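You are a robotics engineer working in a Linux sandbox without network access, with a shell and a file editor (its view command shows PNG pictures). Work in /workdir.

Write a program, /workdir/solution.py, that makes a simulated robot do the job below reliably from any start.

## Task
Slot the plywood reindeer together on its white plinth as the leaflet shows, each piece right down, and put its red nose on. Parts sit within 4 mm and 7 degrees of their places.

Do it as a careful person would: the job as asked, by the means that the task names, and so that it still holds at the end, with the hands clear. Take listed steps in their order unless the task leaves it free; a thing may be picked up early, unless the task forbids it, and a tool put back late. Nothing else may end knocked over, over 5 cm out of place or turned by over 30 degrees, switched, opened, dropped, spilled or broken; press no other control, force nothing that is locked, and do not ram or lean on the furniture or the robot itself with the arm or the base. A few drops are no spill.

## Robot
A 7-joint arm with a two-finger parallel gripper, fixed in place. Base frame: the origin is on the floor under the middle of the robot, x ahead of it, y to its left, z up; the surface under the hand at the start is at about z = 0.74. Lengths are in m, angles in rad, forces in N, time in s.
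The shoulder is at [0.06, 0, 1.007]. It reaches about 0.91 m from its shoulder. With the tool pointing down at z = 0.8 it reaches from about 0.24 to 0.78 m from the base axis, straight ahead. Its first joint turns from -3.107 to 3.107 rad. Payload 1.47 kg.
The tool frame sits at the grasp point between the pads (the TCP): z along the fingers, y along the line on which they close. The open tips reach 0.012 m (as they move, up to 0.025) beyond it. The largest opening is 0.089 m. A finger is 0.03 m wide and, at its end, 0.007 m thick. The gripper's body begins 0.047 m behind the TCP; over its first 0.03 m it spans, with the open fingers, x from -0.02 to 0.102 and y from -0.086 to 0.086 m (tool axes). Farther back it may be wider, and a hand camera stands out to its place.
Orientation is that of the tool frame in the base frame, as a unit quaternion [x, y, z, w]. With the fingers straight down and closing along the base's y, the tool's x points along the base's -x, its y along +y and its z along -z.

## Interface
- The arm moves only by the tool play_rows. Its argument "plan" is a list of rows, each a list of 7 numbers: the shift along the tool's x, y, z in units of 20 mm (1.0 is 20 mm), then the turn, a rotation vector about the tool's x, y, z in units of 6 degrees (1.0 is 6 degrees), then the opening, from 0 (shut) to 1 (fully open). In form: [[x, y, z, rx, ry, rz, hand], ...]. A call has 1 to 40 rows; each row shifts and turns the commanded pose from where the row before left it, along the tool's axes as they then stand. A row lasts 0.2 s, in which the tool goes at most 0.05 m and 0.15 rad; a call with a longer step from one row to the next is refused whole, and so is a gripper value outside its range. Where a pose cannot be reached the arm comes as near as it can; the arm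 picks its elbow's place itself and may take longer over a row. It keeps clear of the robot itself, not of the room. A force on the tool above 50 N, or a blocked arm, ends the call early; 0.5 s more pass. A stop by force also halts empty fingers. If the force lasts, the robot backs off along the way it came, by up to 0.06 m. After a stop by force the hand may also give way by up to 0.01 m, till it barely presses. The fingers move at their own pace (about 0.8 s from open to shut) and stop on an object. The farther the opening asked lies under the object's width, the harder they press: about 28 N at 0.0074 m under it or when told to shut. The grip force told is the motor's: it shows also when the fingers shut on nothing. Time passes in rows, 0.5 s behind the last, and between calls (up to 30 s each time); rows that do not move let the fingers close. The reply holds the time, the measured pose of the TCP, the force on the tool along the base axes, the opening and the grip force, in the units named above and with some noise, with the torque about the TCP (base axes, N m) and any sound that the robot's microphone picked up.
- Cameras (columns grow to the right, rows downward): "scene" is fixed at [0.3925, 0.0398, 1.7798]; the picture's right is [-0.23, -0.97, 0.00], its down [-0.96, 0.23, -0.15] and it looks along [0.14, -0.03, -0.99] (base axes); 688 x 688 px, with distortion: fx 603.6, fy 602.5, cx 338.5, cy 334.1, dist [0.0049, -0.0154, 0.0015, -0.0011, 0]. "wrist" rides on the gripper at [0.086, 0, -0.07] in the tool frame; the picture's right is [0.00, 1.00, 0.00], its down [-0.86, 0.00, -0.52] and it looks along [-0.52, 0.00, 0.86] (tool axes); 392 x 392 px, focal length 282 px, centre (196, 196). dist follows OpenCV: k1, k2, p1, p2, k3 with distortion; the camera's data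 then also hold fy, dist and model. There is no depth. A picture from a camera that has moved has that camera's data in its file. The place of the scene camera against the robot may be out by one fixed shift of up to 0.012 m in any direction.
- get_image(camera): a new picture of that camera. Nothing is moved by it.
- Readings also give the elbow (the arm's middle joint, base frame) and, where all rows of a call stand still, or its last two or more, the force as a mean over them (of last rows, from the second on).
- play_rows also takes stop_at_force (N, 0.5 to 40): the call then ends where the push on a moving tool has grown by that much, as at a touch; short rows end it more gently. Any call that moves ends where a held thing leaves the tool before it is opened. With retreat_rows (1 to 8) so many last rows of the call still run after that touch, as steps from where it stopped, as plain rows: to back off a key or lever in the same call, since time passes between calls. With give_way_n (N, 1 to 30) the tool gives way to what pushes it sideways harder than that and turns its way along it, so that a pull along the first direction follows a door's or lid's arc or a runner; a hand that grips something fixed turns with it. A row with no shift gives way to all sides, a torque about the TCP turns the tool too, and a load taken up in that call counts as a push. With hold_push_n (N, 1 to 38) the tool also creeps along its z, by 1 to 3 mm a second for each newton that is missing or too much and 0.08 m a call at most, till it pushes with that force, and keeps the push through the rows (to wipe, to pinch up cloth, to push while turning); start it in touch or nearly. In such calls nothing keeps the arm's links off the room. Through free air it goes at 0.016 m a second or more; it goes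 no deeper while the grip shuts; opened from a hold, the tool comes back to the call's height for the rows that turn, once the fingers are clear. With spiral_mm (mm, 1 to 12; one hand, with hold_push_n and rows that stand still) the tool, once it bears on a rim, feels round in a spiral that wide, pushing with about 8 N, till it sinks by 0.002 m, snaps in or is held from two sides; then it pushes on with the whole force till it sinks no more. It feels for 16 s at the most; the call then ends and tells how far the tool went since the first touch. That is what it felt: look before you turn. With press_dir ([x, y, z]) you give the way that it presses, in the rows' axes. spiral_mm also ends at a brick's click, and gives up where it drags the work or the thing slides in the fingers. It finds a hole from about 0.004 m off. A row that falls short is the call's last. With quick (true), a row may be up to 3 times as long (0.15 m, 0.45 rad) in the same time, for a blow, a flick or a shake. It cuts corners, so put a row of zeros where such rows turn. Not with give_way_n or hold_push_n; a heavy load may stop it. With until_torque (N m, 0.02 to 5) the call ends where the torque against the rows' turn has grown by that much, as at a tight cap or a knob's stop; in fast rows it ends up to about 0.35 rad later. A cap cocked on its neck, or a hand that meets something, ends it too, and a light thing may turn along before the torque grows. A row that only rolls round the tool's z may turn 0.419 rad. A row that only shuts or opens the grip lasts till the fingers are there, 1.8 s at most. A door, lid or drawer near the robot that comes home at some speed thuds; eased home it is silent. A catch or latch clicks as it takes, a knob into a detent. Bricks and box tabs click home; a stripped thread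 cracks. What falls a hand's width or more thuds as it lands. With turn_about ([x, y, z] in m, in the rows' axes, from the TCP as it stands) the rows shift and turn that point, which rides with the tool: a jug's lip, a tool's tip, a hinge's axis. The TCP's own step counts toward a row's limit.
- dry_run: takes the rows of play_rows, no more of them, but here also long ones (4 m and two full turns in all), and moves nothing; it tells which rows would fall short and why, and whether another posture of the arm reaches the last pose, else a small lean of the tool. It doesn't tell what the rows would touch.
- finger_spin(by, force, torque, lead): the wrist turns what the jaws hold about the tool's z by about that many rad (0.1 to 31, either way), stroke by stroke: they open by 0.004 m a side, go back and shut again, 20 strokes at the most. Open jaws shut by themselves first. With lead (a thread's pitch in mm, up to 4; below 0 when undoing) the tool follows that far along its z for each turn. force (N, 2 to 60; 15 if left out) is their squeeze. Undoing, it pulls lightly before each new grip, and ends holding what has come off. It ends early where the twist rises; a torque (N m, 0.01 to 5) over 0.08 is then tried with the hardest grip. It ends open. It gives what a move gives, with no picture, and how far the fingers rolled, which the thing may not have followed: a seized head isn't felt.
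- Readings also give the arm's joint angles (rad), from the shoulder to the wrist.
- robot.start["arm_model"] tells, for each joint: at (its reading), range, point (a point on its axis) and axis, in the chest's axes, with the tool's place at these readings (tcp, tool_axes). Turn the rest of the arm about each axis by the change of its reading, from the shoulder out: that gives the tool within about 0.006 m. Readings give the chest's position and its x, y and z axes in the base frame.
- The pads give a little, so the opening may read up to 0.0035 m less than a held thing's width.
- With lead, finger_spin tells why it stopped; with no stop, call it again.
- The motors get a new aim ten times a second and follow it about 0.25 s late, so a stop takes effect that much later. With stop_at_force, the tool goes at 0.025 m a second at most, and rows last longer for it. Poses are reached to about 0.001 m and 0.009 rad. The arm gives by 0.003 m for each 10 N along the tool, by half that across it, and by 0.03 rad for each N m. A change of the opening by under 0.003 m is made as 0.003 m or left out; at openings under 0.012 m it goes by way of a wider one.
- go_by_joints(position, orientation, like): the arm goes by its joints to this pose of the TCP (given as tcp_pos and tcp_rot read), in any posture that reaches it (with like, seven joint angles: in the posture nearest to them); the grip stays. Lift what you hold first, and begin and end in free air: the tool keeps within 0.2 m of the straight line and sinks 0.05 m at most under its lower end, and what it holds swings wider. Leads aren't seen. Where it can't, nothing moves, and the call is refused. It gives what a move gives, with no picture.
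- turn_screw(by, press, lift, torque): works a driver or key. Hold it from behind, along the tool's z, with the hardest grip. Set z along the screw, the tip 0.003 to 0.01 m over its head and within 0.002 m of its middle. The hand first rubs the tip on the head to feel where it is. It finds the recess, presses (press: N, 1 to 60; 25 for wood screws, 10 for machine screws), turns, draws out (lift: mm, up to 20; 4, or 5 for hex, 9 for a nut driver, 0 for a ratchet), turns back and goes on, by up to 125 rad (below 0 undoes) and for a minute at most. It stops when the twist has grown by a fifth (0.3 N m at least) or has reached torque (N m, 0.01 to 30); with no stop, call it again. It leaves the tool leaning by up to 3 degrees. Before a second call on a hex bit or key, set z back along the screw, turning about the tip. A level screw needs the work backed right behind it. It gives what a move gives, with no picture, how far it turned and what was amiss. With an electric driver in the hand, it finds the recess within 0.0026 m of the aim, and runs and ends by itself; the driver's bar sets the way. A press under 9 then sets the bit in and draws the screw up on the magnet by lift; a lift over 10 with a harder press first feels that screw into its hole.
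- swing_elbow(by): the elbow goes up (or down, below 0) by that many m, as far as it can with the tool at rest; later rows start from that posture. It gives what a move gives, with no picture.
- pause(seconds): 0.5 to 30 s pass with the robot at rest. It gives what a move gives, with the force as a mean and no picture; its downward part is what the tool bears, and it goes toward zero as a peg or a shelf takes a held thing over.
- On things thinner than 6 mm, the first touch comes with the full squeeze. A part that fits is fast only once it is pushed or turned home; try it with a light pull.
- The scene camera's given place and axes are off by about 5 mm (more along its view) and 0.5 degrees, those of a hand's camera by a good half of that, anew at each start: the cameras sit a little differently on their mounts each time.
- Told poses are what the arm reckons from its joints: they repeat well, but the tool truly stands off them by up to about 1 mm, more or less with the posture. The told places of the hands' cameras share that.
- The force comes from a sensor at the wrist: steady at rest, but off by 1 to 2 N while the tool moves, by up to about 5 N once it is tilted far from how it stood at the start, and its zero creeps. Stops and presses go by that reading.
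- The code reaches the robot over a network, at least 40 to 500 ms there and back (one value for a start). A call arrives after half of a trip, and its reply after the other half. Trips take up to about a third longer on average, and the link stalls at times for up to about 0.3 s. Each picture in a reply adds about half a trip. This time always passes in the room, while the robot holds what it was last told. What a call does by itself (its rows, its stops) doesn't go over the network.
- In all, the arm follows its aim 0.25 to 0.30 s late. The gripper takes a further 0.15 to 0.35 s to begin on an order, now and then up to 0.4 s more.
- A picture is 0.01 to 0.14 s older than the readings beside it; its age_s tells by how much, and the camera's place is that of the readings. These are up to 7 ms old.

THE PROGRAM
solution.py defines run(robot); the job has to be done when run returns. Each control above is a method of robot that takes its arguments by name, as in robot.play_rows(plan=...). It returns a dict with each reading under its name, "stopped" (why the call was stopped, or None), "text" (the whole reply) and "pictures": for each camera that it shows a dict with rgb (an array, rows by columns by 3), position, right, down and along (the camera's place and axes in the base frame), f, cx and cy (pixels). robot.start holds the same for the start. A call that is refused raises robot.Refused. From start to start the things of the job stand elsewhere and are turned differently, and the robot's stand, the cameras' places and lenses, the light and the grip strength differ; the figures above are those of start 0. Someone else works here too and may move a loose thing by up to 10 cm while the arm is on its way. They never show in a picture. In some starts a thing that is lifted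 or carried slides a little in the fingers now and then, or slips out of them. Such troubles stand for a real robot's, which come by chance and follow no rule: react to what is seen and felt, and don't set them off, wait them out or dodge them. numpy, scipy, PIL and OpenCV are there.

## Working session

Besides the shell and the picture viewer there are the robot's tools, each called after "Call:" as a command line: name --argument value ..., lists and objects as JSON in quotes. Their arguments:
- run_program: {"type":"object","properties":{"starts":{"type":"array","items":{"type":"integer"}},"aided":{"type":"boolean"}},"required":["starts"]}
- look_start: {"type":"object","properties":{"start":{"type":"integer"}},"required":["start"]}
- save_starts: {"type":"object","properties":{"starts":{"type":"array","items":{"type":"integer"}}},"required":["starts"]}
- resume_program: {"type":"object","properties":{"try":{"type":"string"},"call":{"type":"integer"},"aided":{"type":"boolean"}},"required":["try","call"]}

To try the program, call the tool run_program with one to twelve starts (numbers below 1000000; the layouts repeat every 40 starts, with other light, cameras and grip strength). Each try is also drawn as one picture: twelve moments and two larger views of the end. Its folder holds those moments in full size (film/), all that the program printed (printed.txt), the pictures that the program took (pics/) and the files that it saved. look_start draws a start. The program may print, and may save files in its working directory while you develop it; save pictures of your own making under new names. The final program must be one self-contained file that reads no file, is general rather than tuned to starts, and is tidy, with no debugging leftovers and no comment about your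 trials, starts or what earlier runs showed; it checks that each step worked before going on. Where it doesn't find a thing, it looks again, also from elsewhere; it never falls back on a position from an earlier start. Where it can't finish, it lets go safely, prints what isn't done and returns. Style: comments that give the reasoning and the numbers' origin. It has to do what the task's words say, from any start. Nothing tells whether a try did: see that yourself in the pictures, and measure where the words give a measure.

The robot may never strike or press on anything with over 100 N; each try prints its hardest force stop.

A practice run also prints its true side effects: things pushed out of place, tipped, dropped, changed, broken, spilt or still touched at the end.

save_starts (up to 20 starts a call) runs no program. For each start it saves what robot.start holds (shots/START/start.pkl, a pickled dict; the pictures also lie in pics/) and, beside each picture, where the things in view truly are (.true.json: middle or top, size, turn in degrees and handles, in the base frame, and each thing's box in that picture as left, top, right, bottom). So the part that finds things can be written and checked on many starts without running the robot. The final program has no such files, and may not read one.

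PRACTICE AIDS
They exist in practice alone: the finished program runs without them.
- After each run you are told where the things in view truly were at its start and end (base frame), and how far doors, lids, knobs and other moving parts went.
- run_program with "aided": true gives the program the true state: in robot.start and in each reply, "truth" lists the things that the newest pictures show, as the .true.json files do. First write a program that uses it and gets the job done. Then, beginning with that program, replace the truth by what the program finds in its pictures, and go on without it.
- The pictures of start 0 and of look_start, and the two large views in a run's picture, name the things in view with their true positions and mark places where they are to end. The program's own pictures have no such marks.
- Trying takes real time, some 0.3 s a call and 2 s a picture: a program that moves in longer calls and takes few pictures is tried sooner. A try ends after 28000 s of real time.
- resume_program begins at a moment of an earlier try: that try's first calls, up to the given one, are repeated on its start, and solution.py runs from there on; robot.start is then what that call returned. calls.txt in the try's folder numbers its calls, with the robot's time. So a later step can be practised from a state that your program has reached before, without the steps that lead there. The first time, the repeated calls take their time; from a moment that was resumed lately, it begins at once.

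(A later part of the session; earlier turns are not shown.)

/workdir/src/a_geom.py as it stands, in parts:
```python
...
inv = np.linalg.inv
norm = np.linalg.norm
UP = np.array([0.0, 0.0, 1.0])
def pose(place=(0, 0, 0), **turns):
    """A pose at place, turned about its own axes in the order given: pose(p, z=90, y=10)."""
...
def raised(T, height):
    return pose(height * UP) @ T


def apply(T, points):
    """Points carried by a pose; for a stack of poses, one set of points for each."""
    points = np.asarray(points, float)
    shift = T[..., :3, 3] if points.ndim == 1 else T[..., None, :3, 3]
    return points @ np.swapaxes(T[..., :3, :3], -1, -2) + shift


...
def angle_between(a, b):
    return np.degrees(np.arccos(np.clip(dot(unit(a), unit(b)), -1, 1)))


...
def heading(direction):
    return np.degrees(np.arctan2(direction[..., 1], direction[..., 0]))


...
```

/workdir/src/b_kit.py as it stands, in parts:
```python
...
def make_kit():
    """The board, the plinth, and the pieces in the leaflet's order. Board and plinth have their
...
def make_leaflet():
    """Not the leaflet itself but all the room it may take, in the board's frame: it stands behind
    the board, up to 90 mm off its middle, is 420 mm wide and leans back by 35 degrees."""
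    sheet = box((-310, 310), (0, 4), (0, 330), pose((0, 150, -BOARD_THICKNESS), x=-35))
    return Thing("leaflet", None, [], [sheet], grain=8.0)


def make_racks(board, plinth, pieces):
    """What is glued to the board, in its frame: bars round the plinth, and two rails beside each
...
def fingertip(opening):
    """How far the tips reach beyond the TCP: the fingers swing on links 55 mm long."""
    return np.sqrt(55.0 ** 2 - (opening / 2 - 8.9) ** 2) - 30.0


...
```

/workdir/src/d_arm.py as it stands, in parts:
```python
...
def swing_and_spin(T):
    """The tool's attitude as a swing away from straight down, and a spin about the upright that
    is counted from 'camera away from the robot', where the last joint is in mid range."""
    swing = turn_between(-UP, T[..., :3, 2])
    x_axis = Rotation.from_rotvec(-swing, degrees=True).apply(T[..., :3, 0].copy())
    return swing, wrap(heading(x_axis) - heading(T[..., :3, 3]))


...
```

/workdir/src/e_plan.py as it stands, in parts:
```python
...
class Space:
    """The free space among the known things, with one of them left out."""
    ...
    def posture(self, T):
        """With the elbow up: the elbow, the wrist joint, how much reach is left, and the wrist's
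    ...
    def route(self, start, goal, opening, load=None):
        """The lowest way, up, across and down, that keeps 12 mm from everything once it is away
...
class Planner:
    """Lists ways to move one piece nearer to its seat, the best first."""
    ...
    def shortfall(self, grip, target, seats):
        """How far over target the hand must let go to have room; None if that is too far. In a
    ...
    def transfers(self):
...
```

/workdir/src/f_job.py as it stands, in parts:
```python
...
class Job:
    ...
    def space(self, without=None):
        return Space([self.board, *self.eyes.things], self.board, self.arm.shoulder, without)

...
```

```bash
cd /workdir && cat > fake.py <<'E'
from dev import *
def world(px,py,upto):
    board,plinth,pieces=make_kit()
    X=lambda x,y,z=0,h=749:pose((px+x,py+y,h),z=z)
    board.pose=X(55,0,-90); plinth.pose=X(0,0,-90,775)
    for p,T in zip(pieces,(X(-15,265),X(-15,325),X(115,274.5,-90),X(-15,-255),X(-15,-320),X(-15,-190),X(105,-225,0,757))): p.pose=T
    racks=make_racks(board,plinth,pieces); lf=make_leaflet(); racks.pose=lf.pose=board.pose
    for p in pieces[:upto]: p.pose=p.parent.pose@p.seat
    return board,plinth,pieces,[board,plinth,*pieces,racks,lf]
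SH=np.array([60.,0,1007])
def desc(T):
    sw,sp=swing_and_spin(T); z=T[:3,2]
    return f"tcp{T[:3,3].round()} spin{sp:.0f} lean{norm(sw):.0f}{'v' if T[2,0]<-.05 else '^'} to{heading(z):.0f}"
def tell(piece,tr,pl):
    g=tr.grip; a=piece.pose@g.pose; b=tr.target@g.pose; sp=pl.space
    po=lambda T:tuple(int(x) for x in sp.posture(T)[2:])
    return f"{'SEAT' if tr.seats else 'rest'} w{g.width} c{g.cost:.0f} tip{apply(g.pose,[0,0,fingertip(g.width)]).round()} | {desc(a)} {po(a)} -> {desc(b)} {po(b)} short {pl.shortfall(g,tr.target,tr.seats)} tilt{angle_between(tr.target[:3,2],UP):.0f}"
if __name__=='__main__':
  for px,py in ((582,-90),(632,110)):
    for k in range(7):
        board,plinth,pieces,things=world(px,py,k); p=pieces[k]; t0=time.time()
        pl=Planner(p,Space(things,board,SH,p)); tr=next(pl.transfers(),None); t1=time.time()
        g=tr.grip
        path=pl.space.route(raised(p.pose@g.pose,LIFT),raised(tr.target@g.pose,p.travel+HOVER),g.width,apply(inv(g.pose),p.skin))
        print(p.name,tell(p,tr,pl),round(t1-t0,1),path and (len(path),int(max(T[2,3] for T in path))),round(time.time()-t1,1))
E
python3 fake.py
```

```text
front legs SEAT w9.0 c0 tip[-0.  0. 45.] | tcp[567. 175. 819.] spin-17 lean0^ to180 (184, 44, 0) -> tcp[ 582. -135.  833.] spin13 lean0^ to180 (180, 46, 0) short 0.0 tilt0 0.1 (19, 874) 0.0
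hind legs SEAT w9.0 c0 tip[-0.  0. 45.] | tcp[567. 235. 819.] spin-23 lean0^ to180 (162, 46, 0) -> tcp[582. -45. 833.] spin4 lean0^ to180 (195, 45, 0) short 0.0 tilt0 0.1 (18, 874) 0.1
body SEAT w9.0 c6 tip[10.  0. 31.] | tcp[697. 174. 805.] spin76 lean0^ to-90 (62, 58, 0) -> tcp[ 582. -100.  877.] spin100 lean0^ to-90 (178, 52, 0) short 0.0 tilt0 0.1 (21, 950) 0.1
saddle SEAT w9.0 c12 tip[-0.  0. 26.] | tcp[ 567. -345.  800.] spin31 lean0^ to180 (110, 50, 0) -> tcp[582. -82. 892.] spin8 lean0^ to180 (177, 54, 0) short 21.214285714285715 tilt0 0.1 (26, 1018) 0.1
ears SEAT w9.0 c0 tip[-23.   0.  12.] | tcp[ 544. -410.  785.] spin37 lean0^ to180 (90, 51, 0) -> tcp[ 559. -150.  961.] spin15 lean0^ to180 (160, 64, 0) short 0.0 tilt0 0.0 (24, 1013) 0.0
antlers SEAT w9.0 c6 tip[-25.   0.  45.] | tcp[ 542. -280.  819.] spin27 lean0^ to180 (163, 46, 0) -> tcp[ 557. -175.  991.] spin17 lean0^ to180 (142, 69, 0) short 0.0 tilt0 0.0 (19, 1066) 0.0
nose SEAT w21.0 c0 tip[3. 0. 5.] | tcp[ 683. -315.  787.] spin25 lean15^ to-0 (80, 38, 11) -> tcp[ 581. -216.  954.] spin95 lean15^ to75 (113, 71, 15) short 0.0 tilt0 0.1 (23, 975) 0.0
front legs SEAT w9.0 c0 tip[-0.  0. 45.] | tcp[617. 375. 819.] spin-31 lean0^ to180 (50, 62, 0) -> tcp[632.  65. 833.] spin-6 lean0^ to180 (144, 50, 0) short 0.0 tilt0 0.1 (19, 874) 0.0
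hind legs SEAT w9.0 c0 tip[ 3.  0. 45.] | tcp[613. 435. 818.] spin-35 lean15^ to0 (67, 46, 13) -> tcp[628. 155. 832.] spin-14 lean15^ to0 (192, 28, 8) short 0.0 tilt0 0.1 (18, 874) 0.1
body SEAT w9.0 c12 tip[53.  0. 83.] | tcp[747. 314. 849.] spin67 lean45^ to90 (19, 64, 49) -> tcp[632.  40. 921.] spin86 lean45^ to90 (118, 75, 45) short 0.0 tilt0 0.1 (21, 995) 0.1
saddle SEAT w9.0 c12 tip[-0.  0. 26.] | tcp[ 617. -145.  800.] spin13 lean0^ to180 (147, 46, 0) -> tcp[632. 118. 892.] spin-11 lean0^ to180 (124, 59, 0) short 21.214285714285715 tilt0 0.1 (26, 1018) 0.1
ears SEAT w9.0 c0 tip[-23.   0.  12.] | tcp[ 594. -210.  785.] spin19 lean0^ to180 (150, 44, 0) -> tcp[609.  50. 961.] spin-5 lean0^ to180 (132, 66, 0) short 0.0 tilt0 0.0 (24, 1013) 0.0
antlers SEAT w9.0 c6 tip[-25.   0.  45.] | tcp[592. -80. 819.] spin8 lean0^ to180 (183, 44, 0) -> tcp[607.  25. 991.] spin-2 lean0^ to180 (123, 70, 0) short 0.0 tilt0 0.0 (19, 1066) 0.0
nose SEAT w21.0 c0 tip[-0.  0.  2.] | tcp[ 737. -115.  784.] spin-6 lean0^ to165 (37, 61, 0) -> tcp[632. -12. 951.] spin-89 lean0^ to90 (117, 66, 0) short 0.0 tilt0 0.2 (20, 972) 0.0
```

```bash
cd /workdir; ls; wc -l src/*; cat src/a_geom.py
```

```text
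all_.py
asm4.py
dev.py
ex1.py
ex2.py
ex3.py
ex4.py
ex5.py
ex_asm.py
fake.py
lib.py
m.png
m1.png
mont.py
pics
refine.py
refined.pkl
runs
shots
show.py
solution.py
src
src_old
start0
t1.py
t10.py
t11.py
t12.py
t13.py
t2.py
t2b.py
t3.py
t4.py
t5.py
t6.py
t7.py
t8.py
t9.py
tab.py
vis0.py
  256 src/a_geom.py
  188 src/b_kit.py
  303 src/c_vision.py
  113 src/d_arm.py
  278 src/e_plan.py
  321 src/f_job.py
 1459 total
from collections import namedtuple
from functools import cached_property
from itertools import islice

import cv2
import numpy as np
from scipy.spatial import cKDTree
from scipy.spatial.transform import Rotation

# --------------------------------------------------------------------------------------------------
# Poses: 4 x 4 matrices (or stacks of them), in millimetres and degrees
# --------------------------------------------------------------------------------------------------

inv = np.linalg.inv
norm = np.linalg.norm
UP = np.array([0.0, 0.0, 1.0])


def pose(place=(0, 0, 0), **turns):
    """A pose at place, turned about its own axes in the order given: pose(p, z=90, y=10)."""
    T = np.eye(4)
    T[:3, 3] = place
    for axis, angle in turns.items():
        T[:3, :3] = T[:3, :3] @ Rotation.from_euler(axis, angle, degrees=True).as_matrix()
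    return T


def twisted(twist):
    """The pose for six numbers, a shift and a rotation vector; or a stack of poses for rows."""
    twist = np.array(twist, float)
    rows = twist.reshape(-1, 6)
    T = np.tile(np.eye(4), (len(rows), 1, 1))
    T[:, :3, 3] = rows[:, :3]
    T[:, :3, :3] = Rotation.from_rotvec(rows[:, 3:], degrees=True).as_matrix()
    return T.reshape(*twist.shape[:-1], 4, 4)


def twist_of(T):
    turn = Rotation.from_matrix(T[..., :3, :3]).as_rotvec(degrees=True)
    return np.concatenate([T[..., :3, 3], turn], -1)


def raised(T, height):
    return pose(height * UP) @ T


def apply(T, points):
    """Points carried by a pose; for a stack of poses, one set of points for each."""
    points = np.asarray(points, float)
    shift = T[..., :3, 3] if points.ndim == 1 else T[..., None, :3, 3]
    return points @ np.swapaxes(T[..., :3, :3], -1, -2) + shift


def unit(v):
    return v / (norm(v, axis=-1, keepdims=True) + 1e-12)


def dot(a, b):
    return (a * b).sum(-1)


def angle_between(a, b):
    return np.degrees(np.arccos(np.clip(dot(unit(a), unit(b)), -1, 1)))


def turn_between(a, b):
    """The rotation vector of the shortest turn from direction a to direction b."""
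    return unit(np.cross(a, b)) * angle_between(a, b)[..., None]


def heading(direction):
    return np.degrees(np.arctan2(direction[..., 1], direction[..., 0]))


def wrap(angle):
    return (angle + 180) % 360 - 180


def ramp(value, low, high):
    """0 at low, 1 at high, straight in between."""
    return np.clip((value - low) / (high - low), 0, 1)


def spaced(low, high, step):
    """From low to high, both included, in equal steps no longer than step."""
    return np.linspace(low, high, int(np.ceil(abs(high - low) / step)) + 1)


def lattice(*axes):
    return np.stack(np.meshgrid(*axes, indexing="ij"), -1).reshape(-1, len(axes))


def all_round(count):
    """Directions spread evenly over the sphere, on a spiral that turns by the golden angle."""
    z, turn = np.linspace(1, -1, count), 2.39996 * np.arange(count)
    return np.c_[np.sqrt(1 - z * z) * np.cos(turn), np.sqrt(1 - z * z) * np.sin(turn), z]


# --------------------------------------------------------------------------------------------------
# Shapes: what room they take, what they hide, and which of their edges a camera sees
# --------------------------------------------------------------------------------------------------

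class Prism:
    """An outline in the x-z plane of frame, given anticlockwise, with a thickness along y."""

    def __init__(self, outline, thick, frame=np.eye(4), holes=(), bevel=0.5, creases=True):
        self.loops = [np.array(outline, float)] + [np.array(hole, float)[::-1] for hole in holes]
        self.corners = np.vstack(self.loops)
        self.sides = np.vstack([np.roll(loop, -1, 0) - loop for loop in self.loops])
        self.half, self.bevel, self.creases = thick / 2, bevel, creases
        self.frame, self.local = frame, inv(frame)
        self.low, self.high = self.corners.min(0), self.corners.max(0)
        self.centre = apply(frame, np.insert((self.low + self.high) / 2, 1, 0))
        self.radius = np.hypot(norm(self.high - self.low) / 2, self.half)
        self.samples = None

    def contains(self, xz):
        a, d = self.corners, self.sides
        x, z = xz[:, :1], xz[:, 1:]
        crossing = a[:, 0] + (z - a[:, 1]) * d[:, 0] / (d[:, 1] + 1e-9)
        return (((a[:, 1] > z) != (a[:, 1] + d[:, 1] > z)) & (x < crossing)).sum(1) % 2 == 1

    def skin(self, step):
        """Points all over the surface and along its edges, about step apart."""
        rim = np.vstack([a + np.outer(spaced(0, 1, step / norm(d))[:-1], d)
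                         for a, d in zip(self.corners, self.sides)])
        face = lattice(*(spaced(a, b, step)[1:-1] for a, b in zip(self.low, self.high)))
        face = face[self.contains(face)]
        points = [np.insert(rim, 1, y, axis=1) for y in spaced(-self.half, self.half, step)]
        points += [np.insert(face, 1, y, axis=1) for y in (-self.half, self.half)]
        return apply(self.frame, np.vstack(points))

    def patches(self, step):
        """The surface as patches step long: their middles, and their normals scaled by the area."""
        face = lattice(*(np.arange(a + step / 2, b, step) for a, b in zip(self.low, self.high)))
        face = face[self.contains(face)]
        ends = np.cumsum(norm(self.sides, axis=1))
        run = np.arange(step / 2, ends[-1], step)
        side = np.searchsorted(ends, run)
        along = unit(self.sides[side])
        rim = self.corners[side] + self.sides[side] + along * (run - ends[side])[:, None]
        points = [np.insert(rim, 1, 0, axis=1)]
        areas = [np.insert(along[:, ::-1] * [1, -1], 1, 0, axis=1) * step * 2 * self.half]
        for sign in (-1, 1):
            points.append(np.insert(face, 1, sign * self.half, axis=1))
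            areas.append(np.tile([0, sign * step ** 2, 0], (len(face), 1)))
        return apply(self.frame, np.vstack(points)), np.vstack(areas) @ self.frame[:3, :3].T

    def polygons(self, eye):
        """Polygons that together cover the prism in any picture."""
        near, far = (apply(self.frame, np.insert(self.loops[0], 1, y, axis=1))
                     for y in (-self.half, self.half))
        return [near, far, *np.stack([near, np.roll(near, 1, 0), np.roll(far, 1, 0), far], 1)]

    def hides(self, eye, points):
        """Whether the prism lies between each point and the eye."""
        hidden = norm(np.cross(self.centre - points, unit(eye - points)), axis=1) < self.radius
        if not hidden.any():
            return hidden
        start = apply(self.local, points[hidden])
        ray = apply(self.local, eye) - start
        # The stretch of each ray between the two faces, laid into the outline's plane.
        t = (np.array([-self.half, self.half]) - start[:, 1:2]) / (ray[:, 1:2] + 1e-9)
        t = np.clip(np.sort(t), 0, 1)
        p = (start + ray * t[:, :1])[:, ::2]
        d = (ray * (t[:, 1:] - t[:, :1]))[:, None, ::2]
        gap, side = self.corners - p[:, None], self.sides
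        det = d[..., 0] * side[:, 1] - d[..., 1] * side[:, 0] + 1e-12
        s = (gap[..., 0] * side[:, 1] - gap[..., 1] * side[:, 0]) / det
        u = (gap[..., 0] * d[..., 1] - gap[..., 1] * d[..., 0]) / det
        crossed = ((s > 0) & (s < 1) & (u >= 0) & (u < 1)).any(1)
        hidden[hidden] = (t[:, 1] > t[:, 0]) & (crossed | self.contains(p))
        return hidden

    def sample_edges(self):
        """Rows of: point, direction, normals of the two faces that meet there, convex, bevel."""
        across, rows = np.array([0, 1.0, 0]), []
        for loop in self.loops:
            corners = np.insert(loop, 1, 0, axis=1)
            sides = np.roll(corners, -1, 0) - corners
            normals = unit(np.cross(across, sides))
            for corner, side, normal, last in zip(corners, sides, normals, np.roll(normals, 1, 0)):
                # Samples stay 1 mm off the corners, where the picture's blur bends an edge.
                length = norm(side)
                for s in np.arange(1.25 + (length - 2.5) % 1.5 / 2, length - 1, 1.5):
                    for face in (across, -across):
                        point = corner + side * s / length + face * self.half
                        point -= (face + normal) * self.bevel
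                        rows.append([*point, *unit(side), *normal, *face, 1, self.bevel])
                for y in np.linspace(-0.55, 0.55, 5) * self.half:
                    convex = dot(last, side) < 0
                    rows.append([*(corner + across * y), *across, *normal, *last, convex, 0])
        return np.array(rows)

    def edges(self, eye):
        """Edge points that face the eye, their outward normals across the line of sight, and
        which of them lie on the silhouette (the others are creases between two visible faces)."""
        if self.samples is None:
            self.samples = self.sample_edges()
        point, along, n1, n2, convex, bevel = np.split(self.samples, [3, 6, 9, 12, 13], axis=1)
        sight = unit(apply(self.local, eye) - point)
        c1, c2 = dot(n1, sight), dot(n2, sight)
        rim = (c1 * c2 < 0) & (convex[:, 0] > 0)
        # A crease shows if its faces differ by 25 degrees and neither is seen nearly edge on.
        crease = (np.minimum(c1, c2) > 0.25) & (dot(n1, n2) < 0.9) & self.creases
        out = unit(np.cross(along, sight))
        out *= np.where(dot(out, n1 + n2) < 0, -1, 1)[:, None]
        point = point + bevel * np.where(rim[:, None], out, unit(n1 + n2))
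        keep = rim | crease
        return apply(self.frame, point[keep]), out[keep] @ self.frame[:3, :3].T, rim[keep]


def box(x, y, z, frame=np.eye(4)):
    """The prism between the given limits along each axis of frame."""
    (x0, x1), (y0, y1), (z0, z1) = sorted(x), sorted(y), sorted(z)
    outline = [(x0, z0), (x1, z0), (x1, z1), (x0, z1)]
    return Prism(outline, y1 - y0, frame @ pose((0, (y0 + y1) / 2, 0)))


class Ball:
    """A ball that stands on a flat in the plane z = 0, with a hole in the middle of the flat."""

    def __init__(self, radius, height, hole):
        self.radius, self.hole = radius, hole
        self.centre = np.array([0, 0, height - radius])
        self.flat = np.sqrt(radius ** 2 - self.centre[2] ** 2)

    def patches(self, step):
        normals = all_round(int(4 * np.pi * (self.radius / step) ** 2))
        points = self.centre + self.radius * normals
        points[:, 2] = np.maximum(points[:, 2], 0)
        return points, normals * step ** 2

    def skin(self, step):
        return self.patches(step)[0]

    def polygons(self, eye):
        return [self.centre + self.radius * self.horizon(eye)]

    def hides(self, eye, points):
        ray, to_centre = unit(eye - points), self.centre - points
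        return (dot(ray, to_centre) > 3) & (norm(np.cross(to_centre, ray), axis=1) < self.radius)

    def horizon(self, eye):
        """The sphere's normals along its silhouette."""
        turn = np.radians(np.arange(0, 360, 6.0))[:, None]
        sight, sine = unit(eye - self.centre), self.radius / norm(eye - self.centre)
        a = unit(np.cross(sight, [0.36, 0.48, 0.8]))
        ring = np.cos(turn) * a + np.sin(turn) * np.cross(sight, a)
        return sine * sight + np.sqrt(1 - sine ** 2) * ring

    def edges(self, eye):
        out = self.horizon(eye)
        point = self.centre + self.radius * out
        keep = point[:, 2] > 0
        return point[keep], out[keep], np.ones(keep.sum(), bool)
```

```bash
cd /workdir; cat src/b_kit.py; cat dev.py
```

```text
# --------------------------------------------------------------------------------------------------
# The kit. Its measures were taken from wrist pictures rectified onto the faces of the parts.
# A piece's frame has x along the ply, y across it and z up, with the origin at its lower edge.
# --------------------------------------------------------------------------------------------------

def mirrored(half):
    return half + [(-x, z) for x, z in reversed(half)]


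def rounded(length, width, radius):
    """The outline of a rectangle with round corners."""
    return [(sx * (length / 2 - radius) + radius * np.cos(np.radians(start + a)),
             sz * (width / 2 - radius) + radius * np.sin(np.radians(start + a)))
            for sx, sz, start in ((1, 1, 0), (-1, 1, 90), (-1, -1, 180), (1, -1, 270))
            for a in (0, 22.5, 45, 67.5, 90)]


PLY = 9.0
LEGS = mirrored([
    (8.3, 57), (15.1, 49.1), (26.9, 13.5), (26, 2.5), (27.5, 0), (40.5, 0), (42, 2.5), (42.2, 12.1),
    (29.8, 69.2), (28.6, 92.2), (20.9, 102), (6.4, 102), (5, 99.5), (5, 80)])
SADDLE = mirrored([(5, 24.5), (5, 2.6), (7, 0.3), (28.7, 0.5), (28.7, 26.1), (17.9, 45.7)])
EARS = mirrored([
    (5, 12), (5, 2.5), (6.9, 0), (14.9, 0.2), (18.9, 11.5), (34.1, 13.6), (45.1, 29.5), (28, 31.2),
    (14.4, 25)])
ANTLERS = mirrored([
    (5, 13.9), (5, 2.5), (7, 0), (15.7, 0.4), (15.9, 26.3), (24.8, 40.5), (45.3, 48.6),
    (52.5, 65.1), (51.4, 69.3), (47.7, 70.8), (44.3, 69.4), (42.8, 66.6), (38.2, 55.7), (31, 52.9),
    (29.6, 56.9), (32.9, 65.3), (28.7, 86.9), (26.7, 90), (23.4, 90.7), (20.4, 89.3), (19, 86),
    (21.1, 71.9), (15, 76.4), (10.6, 76.5), (8, 72.8), (9.4, 68.6), (19.8, 59.4), (18.4, 47.6),
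    (5.3, 27)])
BODY = [
    (-65.2, 0.5), (-52, 0.5), (-50, 2.7), (-50, 22), (-40, 22), (-40, 2.7), (-38, 0.5), (38, 0.5),
    (40, 2.7), (40, 22), (50, 22), (50, 2.7), (52, 0.5), (60.5, 0.3), (75.8, 16.5), (79.8, 60.4),
    (87.9, 82.6), (123.9, 82.7), (133.7, 90.4), (133.2, 103.4), (109, 103.5), (100.6, 111.9),
    (97.7, 125.5), (92, 125.7), (89, 123.7), (89.7, 113.4), (79.9, 113.6), (79.4, 123.1),
    (77.6, 125.7), (68, 125.7), (65.2, 123.5), (65.8, 115.5), (55.9, 115.7), (55.4, 123.6),
    (53.8, 126), (46.8, 125), (42.8, 107.9), (38.3, 70.4), (28.2, 56.4), (-1.7, 56.9), (-2.5, 53.7),
    (-2.5, 44.3), (-12.8, 44.4), (-13, 54.1), (-14.8, 56.5), (-58.4, 56.8), (-72.4, 70.1),
    (-86.9, 75.4), (-86.7, 60.9), (-77.2, 47.7), (-79.4, 14.6)]
NOSE = Ball(radius=10.5, height=19.0, hole=3.0)

# Where a piece is taken by its faces: (x, z) of the fingertips, the best place first. Deep grips
# hold best; the flanks of saddle and ears let the fingers pass beside the body.
FACE_HOLDS = {
    "legs": [(0, 45), (0, 62), (-20, 75), (20, 75), (-30, 20), (30, 20)],
    "body": [(10, 15), (10, 31), (60, 80), (-45, 30), (60, 30), (105, 90)],
    "saddle": [(-23, 12), (23, 12), (0, 26)],
    "ears": [(-23, 11.5), (23, 11.5), (0, 12)],
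    "antlers": [(0, 19), (-25, 45), (25, 45)]}
# Where a piece that lies flat is taken by two opposite edges: (x, z) midway between them, the
# direction from one to the other in degrees off x, and the width there.
EDGE_HOLDS = {
    "legs": [(0, 81, 0, 59.5), (-30.5, 28, -15, 17), (30.5, 28, 15, 17), (0, 76, 90, 53)],
    "body": [(72, 117, 0, 58), (14, 28.5, 90, 56), (-28, 28.5, 90, 56), (119, 93, 90, 21)],
    "saddle": [(0, 13, 0, 57.4), (0, 23, 90, 45.4)],
    "ears": [(0, 2, 0, 36), (0, 12.5, 90, 25), (-36, 22, 90, 19), (36, 22, 90, 19)],
    "antlers": [(0, 13, 0, 31.6), (0, 82, 0, 63), (-48, 63, 25, 11), (48, 63, -25, 11)]}
PEG = (122.2, 0, 103.6)  # its foot on the body's snout
PLINTH_HEIGHT = 26.0
BOARD_THICKNESS = 9.0


class Thing:
    """Something in the room. Its shapes are matched with pictures; its rest only takes up room."""

    def __init__(self, name, colour, shapes, rest=(), grain=3.0):
        self.name, self.colour, self.grain = name, colour, grain
        self.shapes, self.solids = shapes, [*shapes, *rest]
        self.pose = None  # unknown; else in the base frame, or in the tool frame while it is held
        self.held = False

    @cached_property
    def skin(self):
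        return np.vstack([solid.skin(self.grain) for solid in self.solids])

    @cached_property
    def patches(self):
        """About a hundred patches, whatever the thing's size."""
        area = norm(self.shapes[0].patches(2.0)[1], axis=1).sum()
        return self.shapes[0].patches(np.sqrt(area / 100))

    @cached_property
    def middle(self):
        points, areas = self.shapes[0].patches(2.0)
        return np.average(points, 0, norm(areas, axis=1))

    @property
    def place(self):
        return apply(self.pose, self.middle)

    def pose_at(self, tool):
        """Its pose in the base frame when the tool is at the given pose."""
        return tool @ self.pose if self.held else self.pose


class Piece(Thing):
    """A part to be put on. It ends at seat in its parent's frame, after sliding down by travel.
    Turned about its upright by any multiple of symmetry (degrees) it is the same."""

    def __init__(self, name, colour, shapes, parent, seat, travel, symmetry, rails=None):
        super().__init__(name, colour, shapes)
        self.parent, self.seat, self.travel, self.rails = parent, seat, travel, rails
        self.kind = name.split()[-1]
        self.flat = isinstance(shapes[0], Prism)
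        self.twins = np.array([pose(z=angle) for angle in range(0, 360, symmetry)])

    def distinct(self, poses, count):
        """The first count poses that are unlike all before them, by 12 mm at some point."""
        marks = self.middle + 35 * np.eye(3) * self.flat
        points, kept = apply(poses, marks), []
        left = np.ones(len(poses), bool)
        while left.any() and len(kept) < count:
            kept.append(poses[left.argmax()])
            gaps = norm(points[:, None] - apply(kept[-1] @ self.twins, marks), axis=-1)
            left &= gaps.max(2).min(1) > 12
        return np.array(kept)


def make_kit():
    """The board, the plinth, and the pieces in the leaflet's order. Board and plinth have their
    origins in the middle of their tops; the plinth's x points to the reindeer's head."""
    level = pose(x=90)
    slab = Prism(mirrored([(380, -150), (380, 150)]), BOARD_THICKNESS, raised(level, -4.5), creases=False)
    board = Thing("board", "board", [slab], grain=5.0)
    mortises = [[(x - 5.2, z - 8.5), (x + 5.2, z - 8.5), (x + 5.2, z + 8.5), (x - 5.2, z + 8.5)]
                for x in (-45, 45) for z in (-34, 34)]
    upper = Prism(rounded(204, 114, 15), 20, raised(level, -10), mortises, creases=False)
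    lower = Prism(rounded(210, 120, 18), 14, raised(level, -19), creases=False)
    plinth = Thing("plinth", "white", [upper], [lower], grain=5.0)

    def crosswise(name, colour, outline, parent, x, z, travel, rails):
        return Piece(name, colour, [Prism(outline, PLY)], parent, pose((x, 0, z), z=90), travel, 180, rails)

    body = Piece("body", "brown", [Prism(BODY, PLY)], plinth, pose((0, 0, 46)), 44, 360, (-72, 68, 12))
    return board, plinth, [
        crosswise("front legs", "brown", LEGS, plinth, 45, -12, 12, (-48, 48, 12)),
        crosswise("hind legs", "brown", LEGS, plinth, -45, -12, 12, (-48, 48, 12)),
        body,
        crosswise("saddle", "red", SADDLE, body, -7.7, 20.5, 36, (-32, 32, 9)),
        crosswise("ears", "brown", EARS, body, 60.5, 103.8, 22, (-32, 32, 9)),
        crosswise("antlers", "cream", ANTLERS, body, 84.6, 100.3, 25.5, (-32, 32, 9)),
        Piece("nose", "red", [NOSE], body, pose(PEG), 11, 15)]


def make_leaflet():
    """Not the leaflet itself but all the room it may take, in the board's frame: it stands behind
    the board, up to 90 mm off its middle, is 420 mm wide and leans back by 35 degrees."""
    sheet = box((-310, 310), (0, 4), (0, 330), pose((0, 150, -BOARD_THICKNESS), x=-35))
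    return Thing("leaflet", None, [], [sheet], grain=8.0)


def make_racks(board, plinth, pieces):
    """What is glued to the board, in its frame: bars round the plinth, and two rails beside each
    piece or a block under the nose, taken from where the pieces stand at first."""
    floor = inv(board.pose) @ raised(plinth.pose, -PLINTH_HEIGHT)
    parts = []
    for side in (-1, 1):
        parts.append(box((-62, 62), (60.5 * side, 72 * side), (0, 8), floor))
        parts.append(box((105.5 * side, 117 * side), (-36, 36), (0, 8), floor))
    for piece in pieces:
        if piece.pose is None or angle_between(piece.pose[:3, 2], UP) > 10:
            continue
        T = inv(board.pose) @ piece.pose
        floor = pose((*T[:2, 3], 0), z=heading(T[:3, 0]) * piece.flat)
        if piece.flat:
            *length, height = piece.rails
            parts += [box(length, (5 * side, 12 * side), (0, height), floor) for side in (-1, 1)]
        else:
            parts += [box((-12, 12), (-12, 12), (0, 8), floor), box((-2, 2), (-2, 2), (8, 18), floor)]
    return Thing("racks", "board", [], parts)


def fingertip(opening):
    """How far the tips reach beyond the TCP: the fingers swing on links 55 mm long."""
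    return np.sqrt(55.0 ** 2 - (opening / 2 - 8.9) ** 2) - 30.0


def finger_limits(opening):
    """The two fingers as boxes in the tool frame: thin ends, thick roots, and the links behind."""
    tip, y = fingertip(opening), opening / 2
    limits = [((-15, 15), (y, y + 7), (tip - 14, tip)),
              ((-15, 15), (y, y + 14), (tip - 50, tip - 14)),
              ((-18, 18), (y, y + 26), (tip - 60, tip - 48)),
              ((-18, 18), (y, y + 52 - opening / 9), (tip - 105, tip - 60))]
    return [(x, sorted(np.multiply(y, side)), z) for x, y, z in limits for side in (-1, 1)]
import pickle,glob,re,sys,time,os
def source(parts):
    s=''.join(open(f'/workdir/src/{p}.py').read() for p in parts)
    return s
PARTS=['a_geom','b_kit','c_vision','d_arm','e_plan','f_job']
open('/workdir/all_.py','w').write(source(PARTS))
exec(compile(source(PARTS),'/workdir/all_.py','exec'))
np.set_printoptions(precision=2,suppress=True,linewidth=170)
def pic(f):
    d=pickle.load(open(f,'rb')); p=Picture(d['pictures']['wrist'],np.array(d['tcp_pos'])*1000,d['width']*1000); p.d=d; p.name=os.path.basename(f); return p
def overlay(E,p,things,sc=3,reach=2):
    im=cv2.resize((255*(p.rgb/255)**0.8).astype(np.uint8),None,fx=sc,fy=sc,interpolation=cv2.INTER_CUBIC)
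    for t in things:
        if t.pose is None or not t.shapes: continue
        pts,px,n,rim=E.visible_edges(t,p)
        if not len(pts): continue
        off,tr=E.find_edges(p,t.colour,px,n,rim,reach)
        for q,o,w,r in zip(px,off,tr,rim):
            c=((0,255,0) if r else (0,255,255)) if (abs(o)<1 and w>(0.2 if r else 0.1)) else ((255,0,255) if r else (0,0,255))
            cv2.circle(im,tuple(np.round(((q+0.5)*sc-0.5)*16).astype(int)),12 if sc>1.5 else 4,c,-1,cv2.LINE_AA,4)
    im=np.ascontiguousarray(im[::-1,::-1]); cv2.putText(im,getattr(p,'name',''),(4,14),0,0.5,(255,255,0)); return im
def sheet(ims,cols,f='m.png'):
    h=max(i.shape[0] for i in ims); w=max(i.shape[1] for i in ims)
    W=np.zeros((h*((len(ims)+cols-1)//cols),w*cols,3),np.uint8)
    for k,i in enumerate(ims): W[k//cols*h:k//cols*h+i.shape[0],k%cols*w:k%cols*w+i.shape[1]]=i
    cv2.imwrite(f,W[...,::-1])
def rect(E,p,T,ur,vr,sc=6,y=0,gamma=0.7,step=10):
    U,V=np.meshgrid(np.arange(ur[0],ur[1],1/sc),np.arange(vr[1],vr[0],-1/sc))
    X=apply(T,np.stack([U,0*U+y,V],-1).reshape(-1,3)); q=E.project(p,X).reshape(*U.shape,2)
    im=np.clip(read(p.rgb,q,cv2.INTER_CUBIC),0,255)
    from vis0 import grid
    return grid(im,ur,vr,sc,step,gamma)
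```

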